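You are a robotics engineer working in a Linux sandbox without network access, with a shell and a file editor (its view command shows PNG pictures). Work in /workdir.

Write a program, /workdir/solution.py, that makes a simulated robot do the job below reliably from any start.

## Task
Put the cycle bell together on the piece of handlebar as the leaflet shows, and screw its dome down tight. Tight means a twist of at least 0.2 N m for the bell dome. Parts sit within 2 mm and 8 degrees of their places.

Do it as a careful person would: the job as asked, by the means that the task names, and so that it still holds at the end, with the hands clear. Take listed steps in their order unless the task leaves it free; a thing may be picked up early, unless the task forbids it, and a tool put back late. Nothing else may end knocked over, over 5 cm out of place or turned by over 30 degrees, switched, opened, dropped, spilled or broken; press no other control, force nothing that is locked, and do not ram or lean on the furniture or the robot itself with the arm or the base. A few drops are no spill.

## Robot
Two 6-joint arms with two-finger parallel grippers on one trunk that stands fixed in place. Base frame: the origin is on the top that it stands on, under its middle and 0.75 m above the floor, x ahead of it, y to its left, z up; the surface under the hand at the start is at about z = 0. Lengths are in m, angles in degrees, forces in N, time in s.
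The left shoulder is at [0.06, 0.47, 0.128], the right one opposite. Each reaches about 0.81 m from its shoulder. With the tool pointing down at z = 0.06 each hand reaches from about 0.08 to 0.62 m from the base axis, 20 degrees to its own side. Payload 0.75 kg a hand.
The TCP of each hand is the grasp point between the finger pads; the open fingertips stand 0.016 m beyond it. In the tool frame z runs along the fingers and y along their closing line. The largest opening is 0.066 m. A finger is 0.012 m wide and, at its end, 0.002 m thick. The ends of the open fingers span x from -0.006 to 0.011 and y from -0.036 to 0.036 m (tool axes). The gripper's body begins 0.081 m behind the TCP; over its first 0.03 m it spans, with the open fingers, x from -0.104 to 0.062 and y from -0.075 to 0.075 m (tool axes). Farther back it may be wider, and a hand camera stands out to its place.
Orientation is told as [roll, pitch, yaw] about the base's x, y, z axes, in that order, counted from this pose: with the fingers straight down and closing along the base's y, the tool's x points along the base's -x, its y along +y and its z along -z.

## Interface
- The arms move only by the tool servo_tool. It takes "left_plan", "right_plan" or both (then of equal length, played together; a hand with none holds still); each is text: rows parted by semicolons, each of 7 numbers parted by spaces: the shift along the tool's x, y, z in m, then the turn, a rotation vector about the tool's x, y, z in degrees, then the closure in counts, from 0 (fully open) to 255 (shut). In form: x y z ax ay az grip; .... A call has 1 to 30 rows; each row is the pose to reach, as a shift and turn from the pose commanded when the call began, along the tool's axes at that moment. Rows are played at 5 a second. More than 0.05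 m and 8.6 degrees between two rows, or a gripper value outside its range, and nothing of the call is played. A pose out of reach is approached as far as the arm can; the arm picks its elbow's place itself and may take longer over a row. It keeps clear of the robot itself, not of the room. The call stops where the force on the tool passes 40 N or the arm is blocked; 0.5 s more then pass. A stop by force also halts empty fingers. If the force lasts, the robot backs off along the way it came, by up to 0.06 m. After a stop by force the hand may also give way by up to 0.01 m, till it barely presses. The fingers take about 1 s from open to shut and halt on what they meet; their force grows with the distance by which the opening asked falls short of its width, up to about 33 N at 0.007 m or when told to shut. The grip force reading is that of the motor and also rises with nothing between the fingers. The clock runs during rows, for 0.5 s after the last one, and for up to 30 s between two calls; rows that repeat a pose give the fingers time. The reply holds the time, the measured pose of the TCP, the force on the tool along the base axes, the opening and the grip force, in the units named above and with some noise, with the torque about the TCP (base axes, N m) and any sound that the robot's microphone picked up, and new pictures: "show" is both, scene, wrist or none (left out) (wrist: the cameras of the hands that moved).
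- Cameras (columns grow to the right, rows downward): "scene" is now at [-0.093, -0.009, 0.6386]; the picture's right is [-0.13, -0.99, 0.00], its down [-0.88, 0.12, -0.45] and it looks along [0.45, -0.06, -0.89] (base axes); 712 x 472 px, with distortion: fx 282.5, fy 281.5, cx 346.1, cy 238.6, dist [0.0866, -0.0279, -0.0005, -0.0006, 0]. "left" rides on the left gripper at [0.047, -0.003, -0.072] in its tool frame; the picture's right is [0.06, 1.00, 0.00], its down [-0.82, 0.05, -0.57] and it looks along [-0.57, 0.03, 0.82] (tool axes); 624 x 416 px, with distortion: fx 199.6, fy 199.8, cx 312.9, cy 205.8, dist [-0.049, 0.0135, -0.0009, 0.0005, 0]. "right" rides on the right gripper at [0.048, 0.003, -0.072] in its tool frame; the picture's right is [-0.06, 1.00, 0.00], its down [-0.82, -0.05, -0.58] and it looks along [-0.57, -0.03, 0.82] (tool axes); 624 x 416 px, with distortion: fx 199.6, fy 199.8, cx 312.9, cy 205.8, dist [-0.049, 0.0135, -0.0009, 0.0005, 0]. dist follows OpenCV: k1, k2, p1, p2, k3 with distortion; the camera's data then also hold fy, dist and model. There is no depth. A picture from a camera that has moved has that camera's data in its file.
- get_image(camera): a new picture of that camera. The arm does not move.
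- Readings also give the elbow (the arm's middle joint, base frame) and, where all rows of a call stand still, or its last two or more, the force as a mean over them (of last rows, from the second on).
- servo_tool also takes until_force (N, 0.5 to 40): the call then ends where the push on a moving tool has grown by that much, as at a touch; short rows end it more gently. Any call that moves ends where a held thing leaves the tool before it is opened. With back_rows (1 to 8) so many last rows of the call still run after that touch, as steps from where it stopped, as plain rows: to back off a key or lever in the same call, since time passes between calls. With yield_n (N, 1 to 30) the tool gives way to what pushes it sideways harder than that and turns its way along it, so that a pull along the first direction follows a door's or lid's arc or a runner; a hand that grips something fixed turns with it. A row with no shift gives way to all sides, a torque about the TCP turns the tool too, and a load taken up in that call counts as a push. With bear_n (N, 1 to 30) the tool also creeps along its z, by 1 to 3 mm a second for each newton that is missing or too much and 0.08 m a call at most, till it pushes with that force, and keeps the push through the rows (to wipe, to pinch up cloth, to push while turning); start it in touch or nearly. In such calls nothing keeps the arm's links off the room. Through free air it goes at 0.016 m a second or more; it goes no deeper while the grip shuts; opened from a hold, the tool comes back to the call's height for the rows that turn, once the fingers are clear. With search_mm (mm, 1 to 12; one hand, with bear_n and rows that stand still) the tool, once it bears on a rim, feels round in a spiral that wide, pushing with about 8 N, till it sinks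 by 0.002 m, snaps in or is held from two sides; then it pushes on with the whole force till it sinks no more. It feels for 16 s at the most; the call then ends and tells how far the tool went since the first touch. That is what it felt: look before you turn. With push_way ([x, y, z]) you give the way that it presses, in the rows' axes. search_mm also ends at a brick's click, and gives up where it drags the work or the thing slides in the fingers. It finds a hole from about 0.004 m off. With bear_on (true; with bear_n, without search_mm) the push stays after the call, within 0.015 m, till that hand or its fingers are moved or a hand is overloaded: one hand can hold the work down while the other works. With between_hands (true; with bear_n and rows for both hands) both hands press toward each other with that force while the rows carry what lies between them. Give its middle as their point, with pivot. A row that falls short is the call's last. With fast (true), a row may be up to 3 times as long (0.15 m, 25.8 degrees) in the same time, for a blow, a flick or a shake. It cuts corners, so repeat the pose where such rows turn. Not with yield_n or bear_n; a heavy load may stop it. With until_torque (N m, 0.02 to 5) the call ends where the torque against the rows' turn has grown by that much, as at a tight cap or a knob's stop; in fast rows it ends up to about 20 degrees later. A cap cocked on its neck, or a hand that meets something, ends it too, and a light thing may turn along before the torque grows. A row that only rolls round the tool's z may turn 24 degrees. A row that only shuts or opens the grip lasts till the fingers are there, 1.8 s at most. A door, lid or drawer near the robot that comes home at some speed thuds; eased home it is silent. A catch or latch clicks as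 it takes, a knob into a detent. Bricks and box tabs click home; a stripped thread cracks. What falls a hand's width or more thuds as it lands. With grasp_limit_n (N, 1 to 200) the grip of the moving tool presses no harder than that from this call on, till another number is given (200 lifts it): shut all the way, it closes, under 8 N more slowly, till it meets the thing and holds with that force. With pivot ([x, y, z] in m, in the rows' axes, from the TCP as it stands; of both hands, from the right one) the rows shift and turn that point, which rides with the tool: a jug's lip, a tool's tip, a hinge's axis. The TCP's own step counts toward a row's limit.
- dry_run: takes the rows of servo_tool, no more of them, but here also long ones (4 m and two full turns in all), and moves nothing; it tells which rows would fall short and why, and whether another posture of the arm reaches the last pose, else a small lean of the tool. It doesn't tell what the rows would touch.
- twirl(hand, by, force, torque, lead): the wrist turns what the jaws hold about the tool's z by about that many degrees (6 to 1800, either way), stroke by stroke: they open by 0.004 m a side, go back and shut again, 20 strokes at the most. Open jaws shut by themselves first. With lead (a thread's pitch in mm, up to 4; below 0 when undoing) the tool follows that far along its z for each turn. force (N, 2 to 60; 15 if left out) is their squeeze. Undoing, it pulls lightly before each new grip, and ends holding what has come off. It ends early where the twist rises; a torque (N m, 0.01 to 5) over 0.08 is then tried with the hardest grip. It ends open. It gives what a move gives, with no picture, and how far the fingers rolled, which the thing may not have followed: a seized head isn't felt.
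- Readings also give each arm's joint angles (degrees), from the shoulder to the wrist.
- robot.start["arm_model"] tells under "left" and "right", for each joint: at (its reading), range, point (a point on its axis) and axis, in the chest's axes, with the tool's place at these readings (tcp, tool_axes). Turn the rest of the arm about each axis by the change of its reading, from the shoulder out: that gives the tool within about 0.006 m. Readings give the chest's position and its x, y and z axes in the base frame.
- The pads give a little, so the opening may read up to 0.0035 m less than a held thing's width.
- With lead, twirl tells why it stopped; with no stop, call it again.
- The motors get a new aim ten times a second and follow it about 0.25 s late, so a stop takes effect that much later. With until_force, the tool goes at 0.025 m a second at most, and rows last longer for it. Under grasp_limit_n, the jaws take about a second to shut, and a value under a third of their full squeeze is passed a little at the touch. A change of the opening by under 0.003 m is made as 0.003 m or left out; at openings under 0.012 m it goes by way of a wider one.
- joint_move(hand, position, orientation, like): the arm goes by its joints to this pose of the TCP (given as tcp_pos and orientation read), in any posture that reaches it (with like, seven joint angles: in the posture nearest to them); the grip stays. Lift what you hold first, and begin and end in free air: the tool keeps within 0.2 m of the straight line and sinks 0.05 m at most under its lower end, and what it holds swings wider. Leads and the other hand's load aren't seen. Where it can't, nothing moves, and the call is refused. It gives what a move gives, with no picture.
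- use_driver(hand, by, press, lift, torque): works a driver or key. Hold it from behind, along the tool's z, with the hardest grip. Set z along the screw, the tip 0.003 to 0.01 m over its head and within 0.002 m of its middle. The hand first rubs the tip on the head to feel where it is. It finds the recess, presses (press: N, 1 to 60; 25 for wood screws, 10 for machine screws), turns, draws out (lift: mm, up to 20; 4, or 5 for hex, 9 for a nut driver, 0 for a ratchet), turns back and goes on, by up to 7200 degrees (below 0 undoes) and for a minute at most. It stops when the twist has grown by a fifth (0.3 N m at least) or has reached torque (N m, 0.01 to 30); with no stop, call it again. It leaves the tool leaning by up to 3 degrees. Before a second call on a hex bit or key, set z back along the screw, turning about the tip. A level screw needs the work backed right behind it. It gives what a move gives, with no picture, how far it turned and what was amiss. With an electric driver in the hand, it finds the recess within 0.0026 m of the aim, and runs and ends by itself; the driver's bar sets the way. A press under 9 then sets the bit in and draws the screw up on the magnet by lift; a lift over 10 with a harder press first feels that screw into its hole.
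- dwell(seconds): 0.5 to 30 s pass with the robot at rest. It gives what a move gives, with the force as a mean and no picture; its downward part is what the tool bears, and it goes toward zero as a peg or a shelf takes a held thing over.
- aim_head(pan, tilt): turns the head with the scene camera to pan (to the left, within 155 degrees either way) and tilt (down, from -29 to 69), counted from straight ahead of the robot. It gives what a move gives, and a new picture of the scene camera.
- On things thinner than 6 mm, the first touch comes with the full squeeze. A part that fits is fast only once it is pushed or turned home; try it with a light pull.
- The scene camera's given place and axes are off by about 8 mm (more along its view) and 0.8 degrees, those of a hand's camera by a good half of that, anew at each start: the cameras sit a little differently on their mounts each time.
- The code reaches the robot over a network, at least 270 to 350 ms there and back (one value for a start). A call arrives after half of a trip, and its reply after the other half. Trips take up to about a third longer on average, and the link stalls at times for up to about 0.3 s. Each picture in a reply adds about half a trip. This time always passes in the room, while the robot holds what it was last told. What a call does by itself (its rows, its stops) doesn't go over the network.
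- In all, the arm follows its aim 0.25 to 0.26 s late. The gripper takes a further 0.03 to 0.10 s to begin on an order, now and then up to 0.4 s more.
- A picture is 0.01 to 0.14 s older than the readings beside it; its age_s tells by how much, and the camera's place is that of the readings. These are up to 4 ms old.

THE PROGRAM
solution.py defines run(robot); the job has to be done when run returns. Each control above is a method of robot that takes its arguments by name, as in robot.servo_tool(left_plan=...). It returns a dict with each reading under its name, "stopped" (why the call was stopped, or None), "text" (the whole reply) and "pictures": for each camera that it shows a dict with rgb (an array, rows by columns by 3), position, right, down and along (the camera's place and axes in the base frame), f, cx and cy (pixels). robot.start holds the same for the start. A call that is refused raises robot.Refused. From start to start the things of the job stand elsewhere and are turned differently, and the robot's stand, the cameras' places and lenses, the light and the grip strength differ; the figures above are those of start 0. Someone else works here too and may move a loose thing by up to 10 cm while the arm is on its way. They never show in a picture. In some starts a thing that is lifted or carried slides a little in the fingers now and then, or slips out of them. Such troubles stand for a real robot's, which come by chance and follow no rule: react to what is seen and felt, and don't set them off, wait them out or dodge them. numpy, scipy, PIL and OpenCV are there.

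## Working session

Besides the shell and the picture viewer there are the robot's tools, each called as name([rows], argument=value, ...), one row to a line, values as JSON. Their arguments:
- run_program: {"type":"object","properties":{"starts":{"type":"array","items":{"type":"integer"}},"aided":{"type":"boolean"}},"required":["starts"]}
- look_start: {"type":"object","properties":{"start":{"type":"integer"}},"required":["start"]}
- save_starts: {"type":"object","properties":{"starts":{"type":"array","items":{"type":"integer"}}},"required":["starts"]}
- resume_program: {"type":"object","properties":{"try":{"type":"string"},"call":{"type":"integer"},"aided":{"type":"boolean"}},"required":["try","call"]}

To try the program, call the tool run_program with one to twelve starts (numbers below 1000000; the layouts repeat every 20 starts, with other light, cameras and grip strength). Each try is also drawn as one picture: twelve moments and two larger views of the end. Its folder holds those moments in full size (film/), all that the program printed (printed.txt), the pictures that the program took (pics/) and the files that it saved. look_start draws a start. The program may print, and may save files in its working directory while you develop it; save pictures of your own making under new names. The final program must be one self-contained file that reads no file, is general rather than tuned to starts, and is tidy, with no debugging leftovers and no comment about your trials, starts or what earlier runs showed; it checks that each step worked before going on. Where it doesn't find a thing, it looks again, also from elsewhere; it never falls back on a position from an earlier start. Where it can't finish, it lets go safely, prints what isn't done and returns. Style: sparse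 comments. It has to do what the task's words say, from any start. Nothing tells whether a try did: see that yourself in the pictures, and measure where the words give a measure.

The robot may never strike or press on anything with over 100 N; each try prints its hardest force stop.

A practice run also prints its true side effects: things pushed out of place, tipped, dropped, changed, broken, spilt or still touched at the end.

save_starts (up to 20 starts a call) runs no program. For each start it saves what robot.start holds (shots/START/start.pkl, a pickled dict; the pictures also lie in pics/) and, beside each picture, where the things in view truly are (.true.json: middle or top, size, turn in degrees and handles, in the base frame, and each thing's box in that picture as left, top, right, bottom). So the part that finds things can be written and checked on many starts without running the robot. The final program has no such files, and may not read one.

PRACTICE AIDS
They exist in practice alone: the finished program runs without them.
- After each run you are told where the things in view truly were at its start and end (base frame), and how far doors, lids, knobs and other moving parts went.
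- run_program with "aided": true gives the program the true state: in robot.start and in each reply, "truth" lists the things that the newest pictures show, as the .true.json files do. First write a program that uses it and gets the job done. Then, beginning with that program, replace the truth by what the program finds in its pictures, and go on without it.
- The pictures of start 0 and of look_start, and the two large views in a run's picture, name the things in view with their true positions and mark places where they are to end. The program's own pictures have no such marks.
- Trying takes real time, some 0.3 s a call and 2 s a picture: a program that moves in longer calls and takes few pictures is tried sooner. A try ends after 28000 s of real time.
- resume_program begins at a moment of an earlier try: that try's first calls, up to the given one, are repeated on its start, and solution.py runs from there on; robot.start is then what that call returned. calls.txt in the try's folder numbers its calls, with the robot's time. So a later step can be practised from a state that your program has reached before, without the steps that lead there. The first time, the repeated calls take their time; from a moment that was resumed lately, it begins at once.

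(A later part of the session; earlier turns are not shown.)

View /tmp/s3.png

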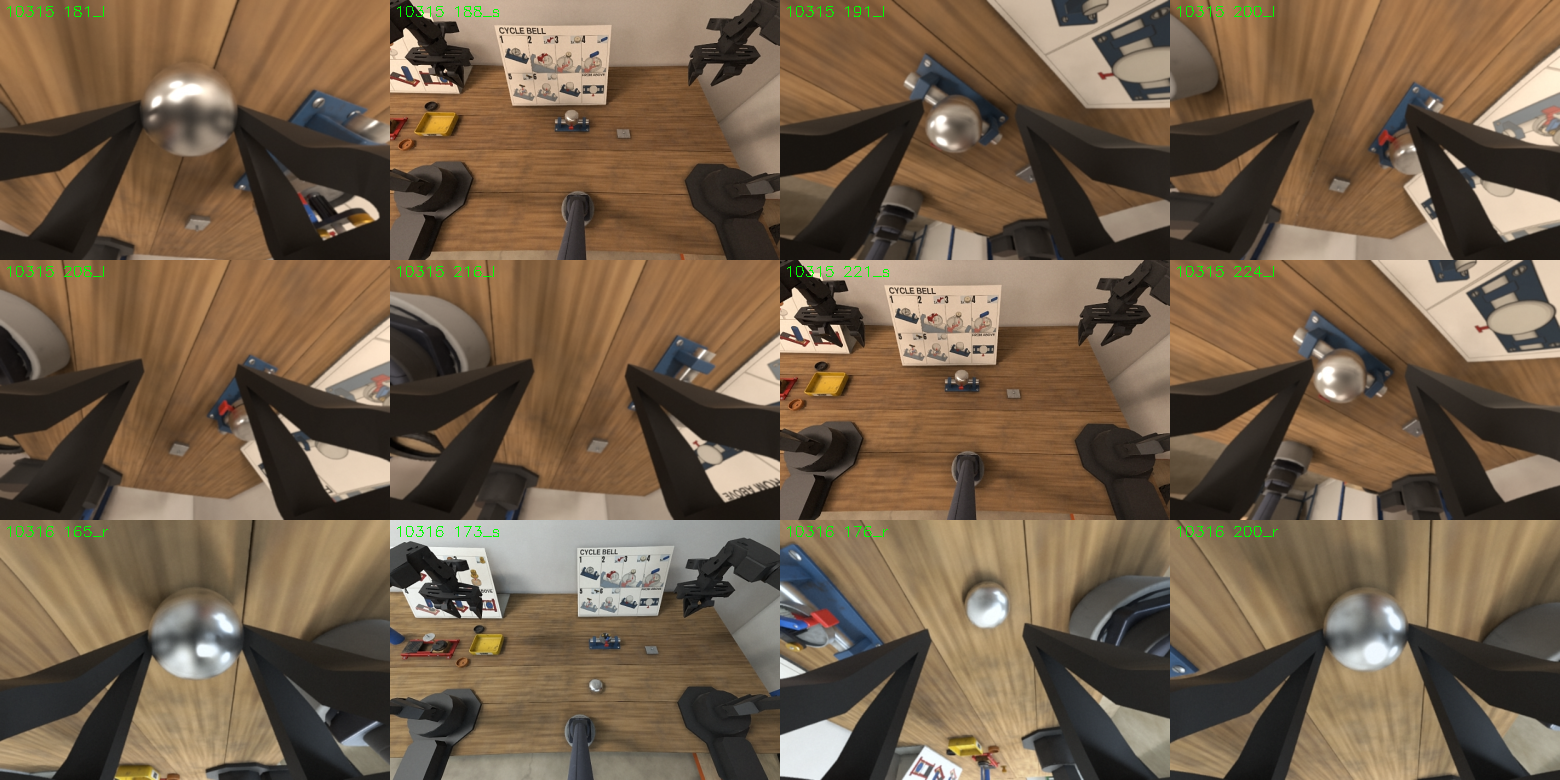

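```bash
cd /workdir; cat > /tmp/s17.py <<'E'
import glob,os,cv2,numpy as np
al=sorted(glob.glob('runs/057_start10315/pics/*.png')); num=lambda f:int(os.path.basename(f)[:3])
fs=[f for f in al if num(f)>224]; print([os.path.basename(f)[:5] for f in fs])
fs=[fs[i] for i in np.linspace(0,len(fs)-1,20).round().astype(int)]
ims=[cv2.putText(cv2.resize(cv2.imread(f)[40:300,140:480],(306,234),interpolation=cv2.INTER_AREA),os.path.basename(f)[:5],(4,16),0,.5,(0,255,0),1) for f in fs]
cv2.imwrite('/tmp/s3.png',np.vstack([np.hstack(ims[i:i+5]) for i in range(0,20,5)]))
E
python3 /tmp/s17.py
```

```text
['226_l', '232_r', '236_l', '241_r', '243_r', '245_r', '251_l', '252_l', '254_l', '261_r', '262_r', '265_r', '266_r', '268_r', '277_r', '280_r', '282_r', '284_r', '286_r', '290_r', '291_r', '293_r', '294_r', '295_r', '296_r', '297_r', '302_r', '308_l', '309_l', '322_l', '323_l', '336_l', '337_l', '350_l', '351_l', '373_l']
```

View /tmp/s3.png

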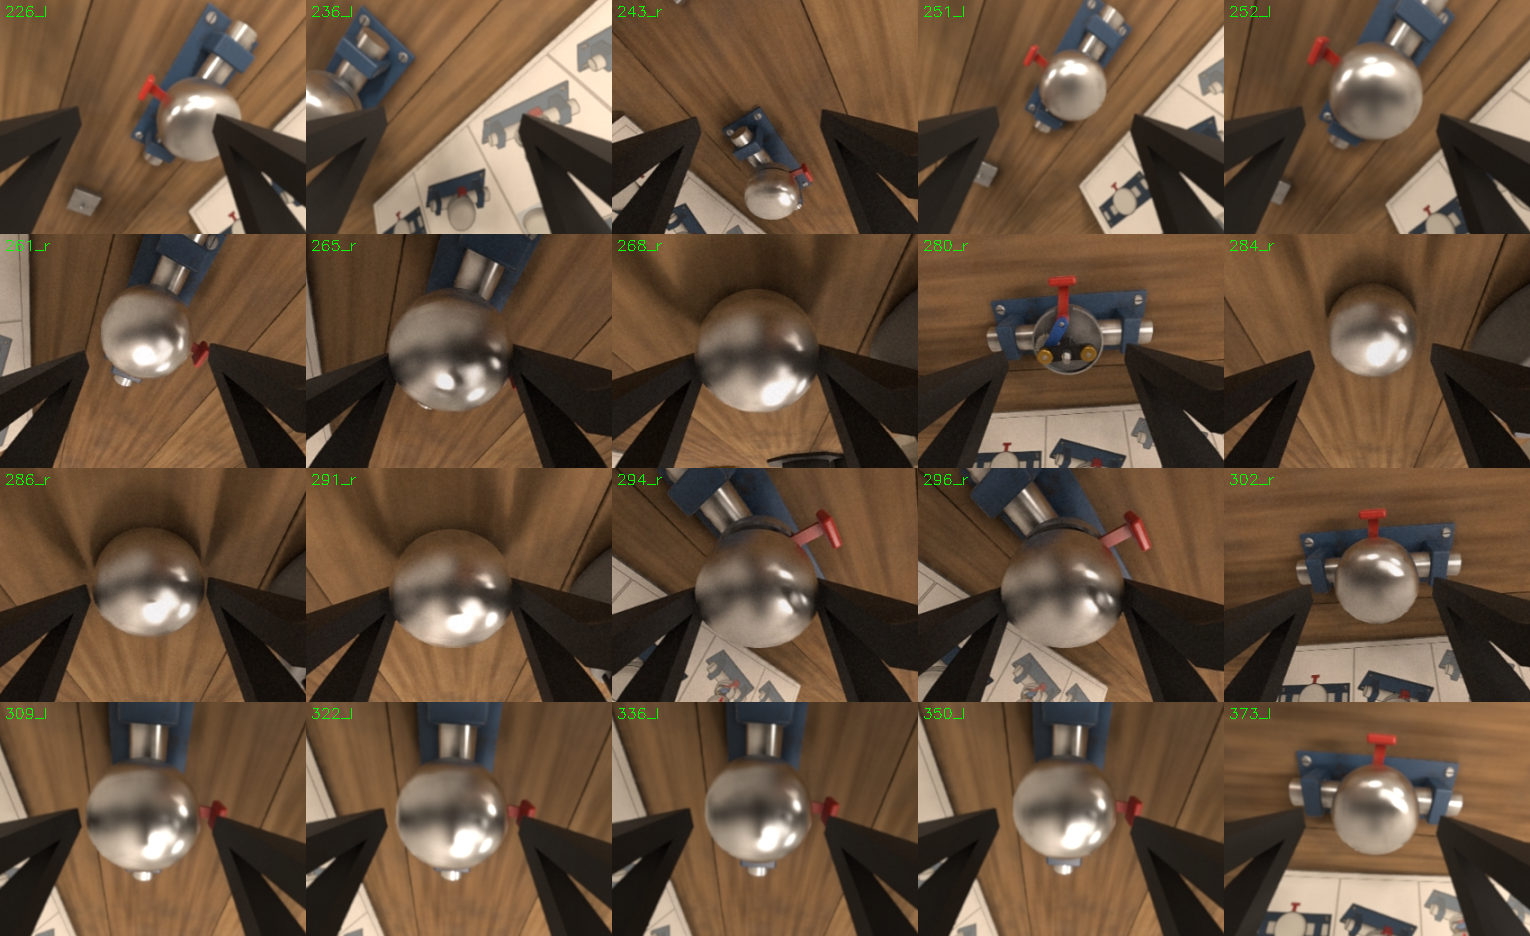

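```bash
cd /workdir; md5sum solution.py runs/056_start9200/solution.py runs/057_start10319/solution.py; grep -n "^import\|^from" solution.py; grep -c "#" solution.py; grep -n -i "start [0-9]\|trial\|debug\|pickle\|imwrite" solution.py
```

```text
bfa18cd84bf72bf59138c9d7d164743d  solution.py
bfa18cd84bf72bf59138c9d7d164743d  runs/056_start9200/solution.py
bfa18cd84bf72bf59138c9d7d164743d  runs/057_start10319/solution.py
2:from collections import namedtuple
3:from functools import lru_cache
4:from itertools import product
6:import cv2
7:import numpy as np
8:from scipy.optimize import least_squares
9:from scipy.spatial.transform import Rotation
44
```

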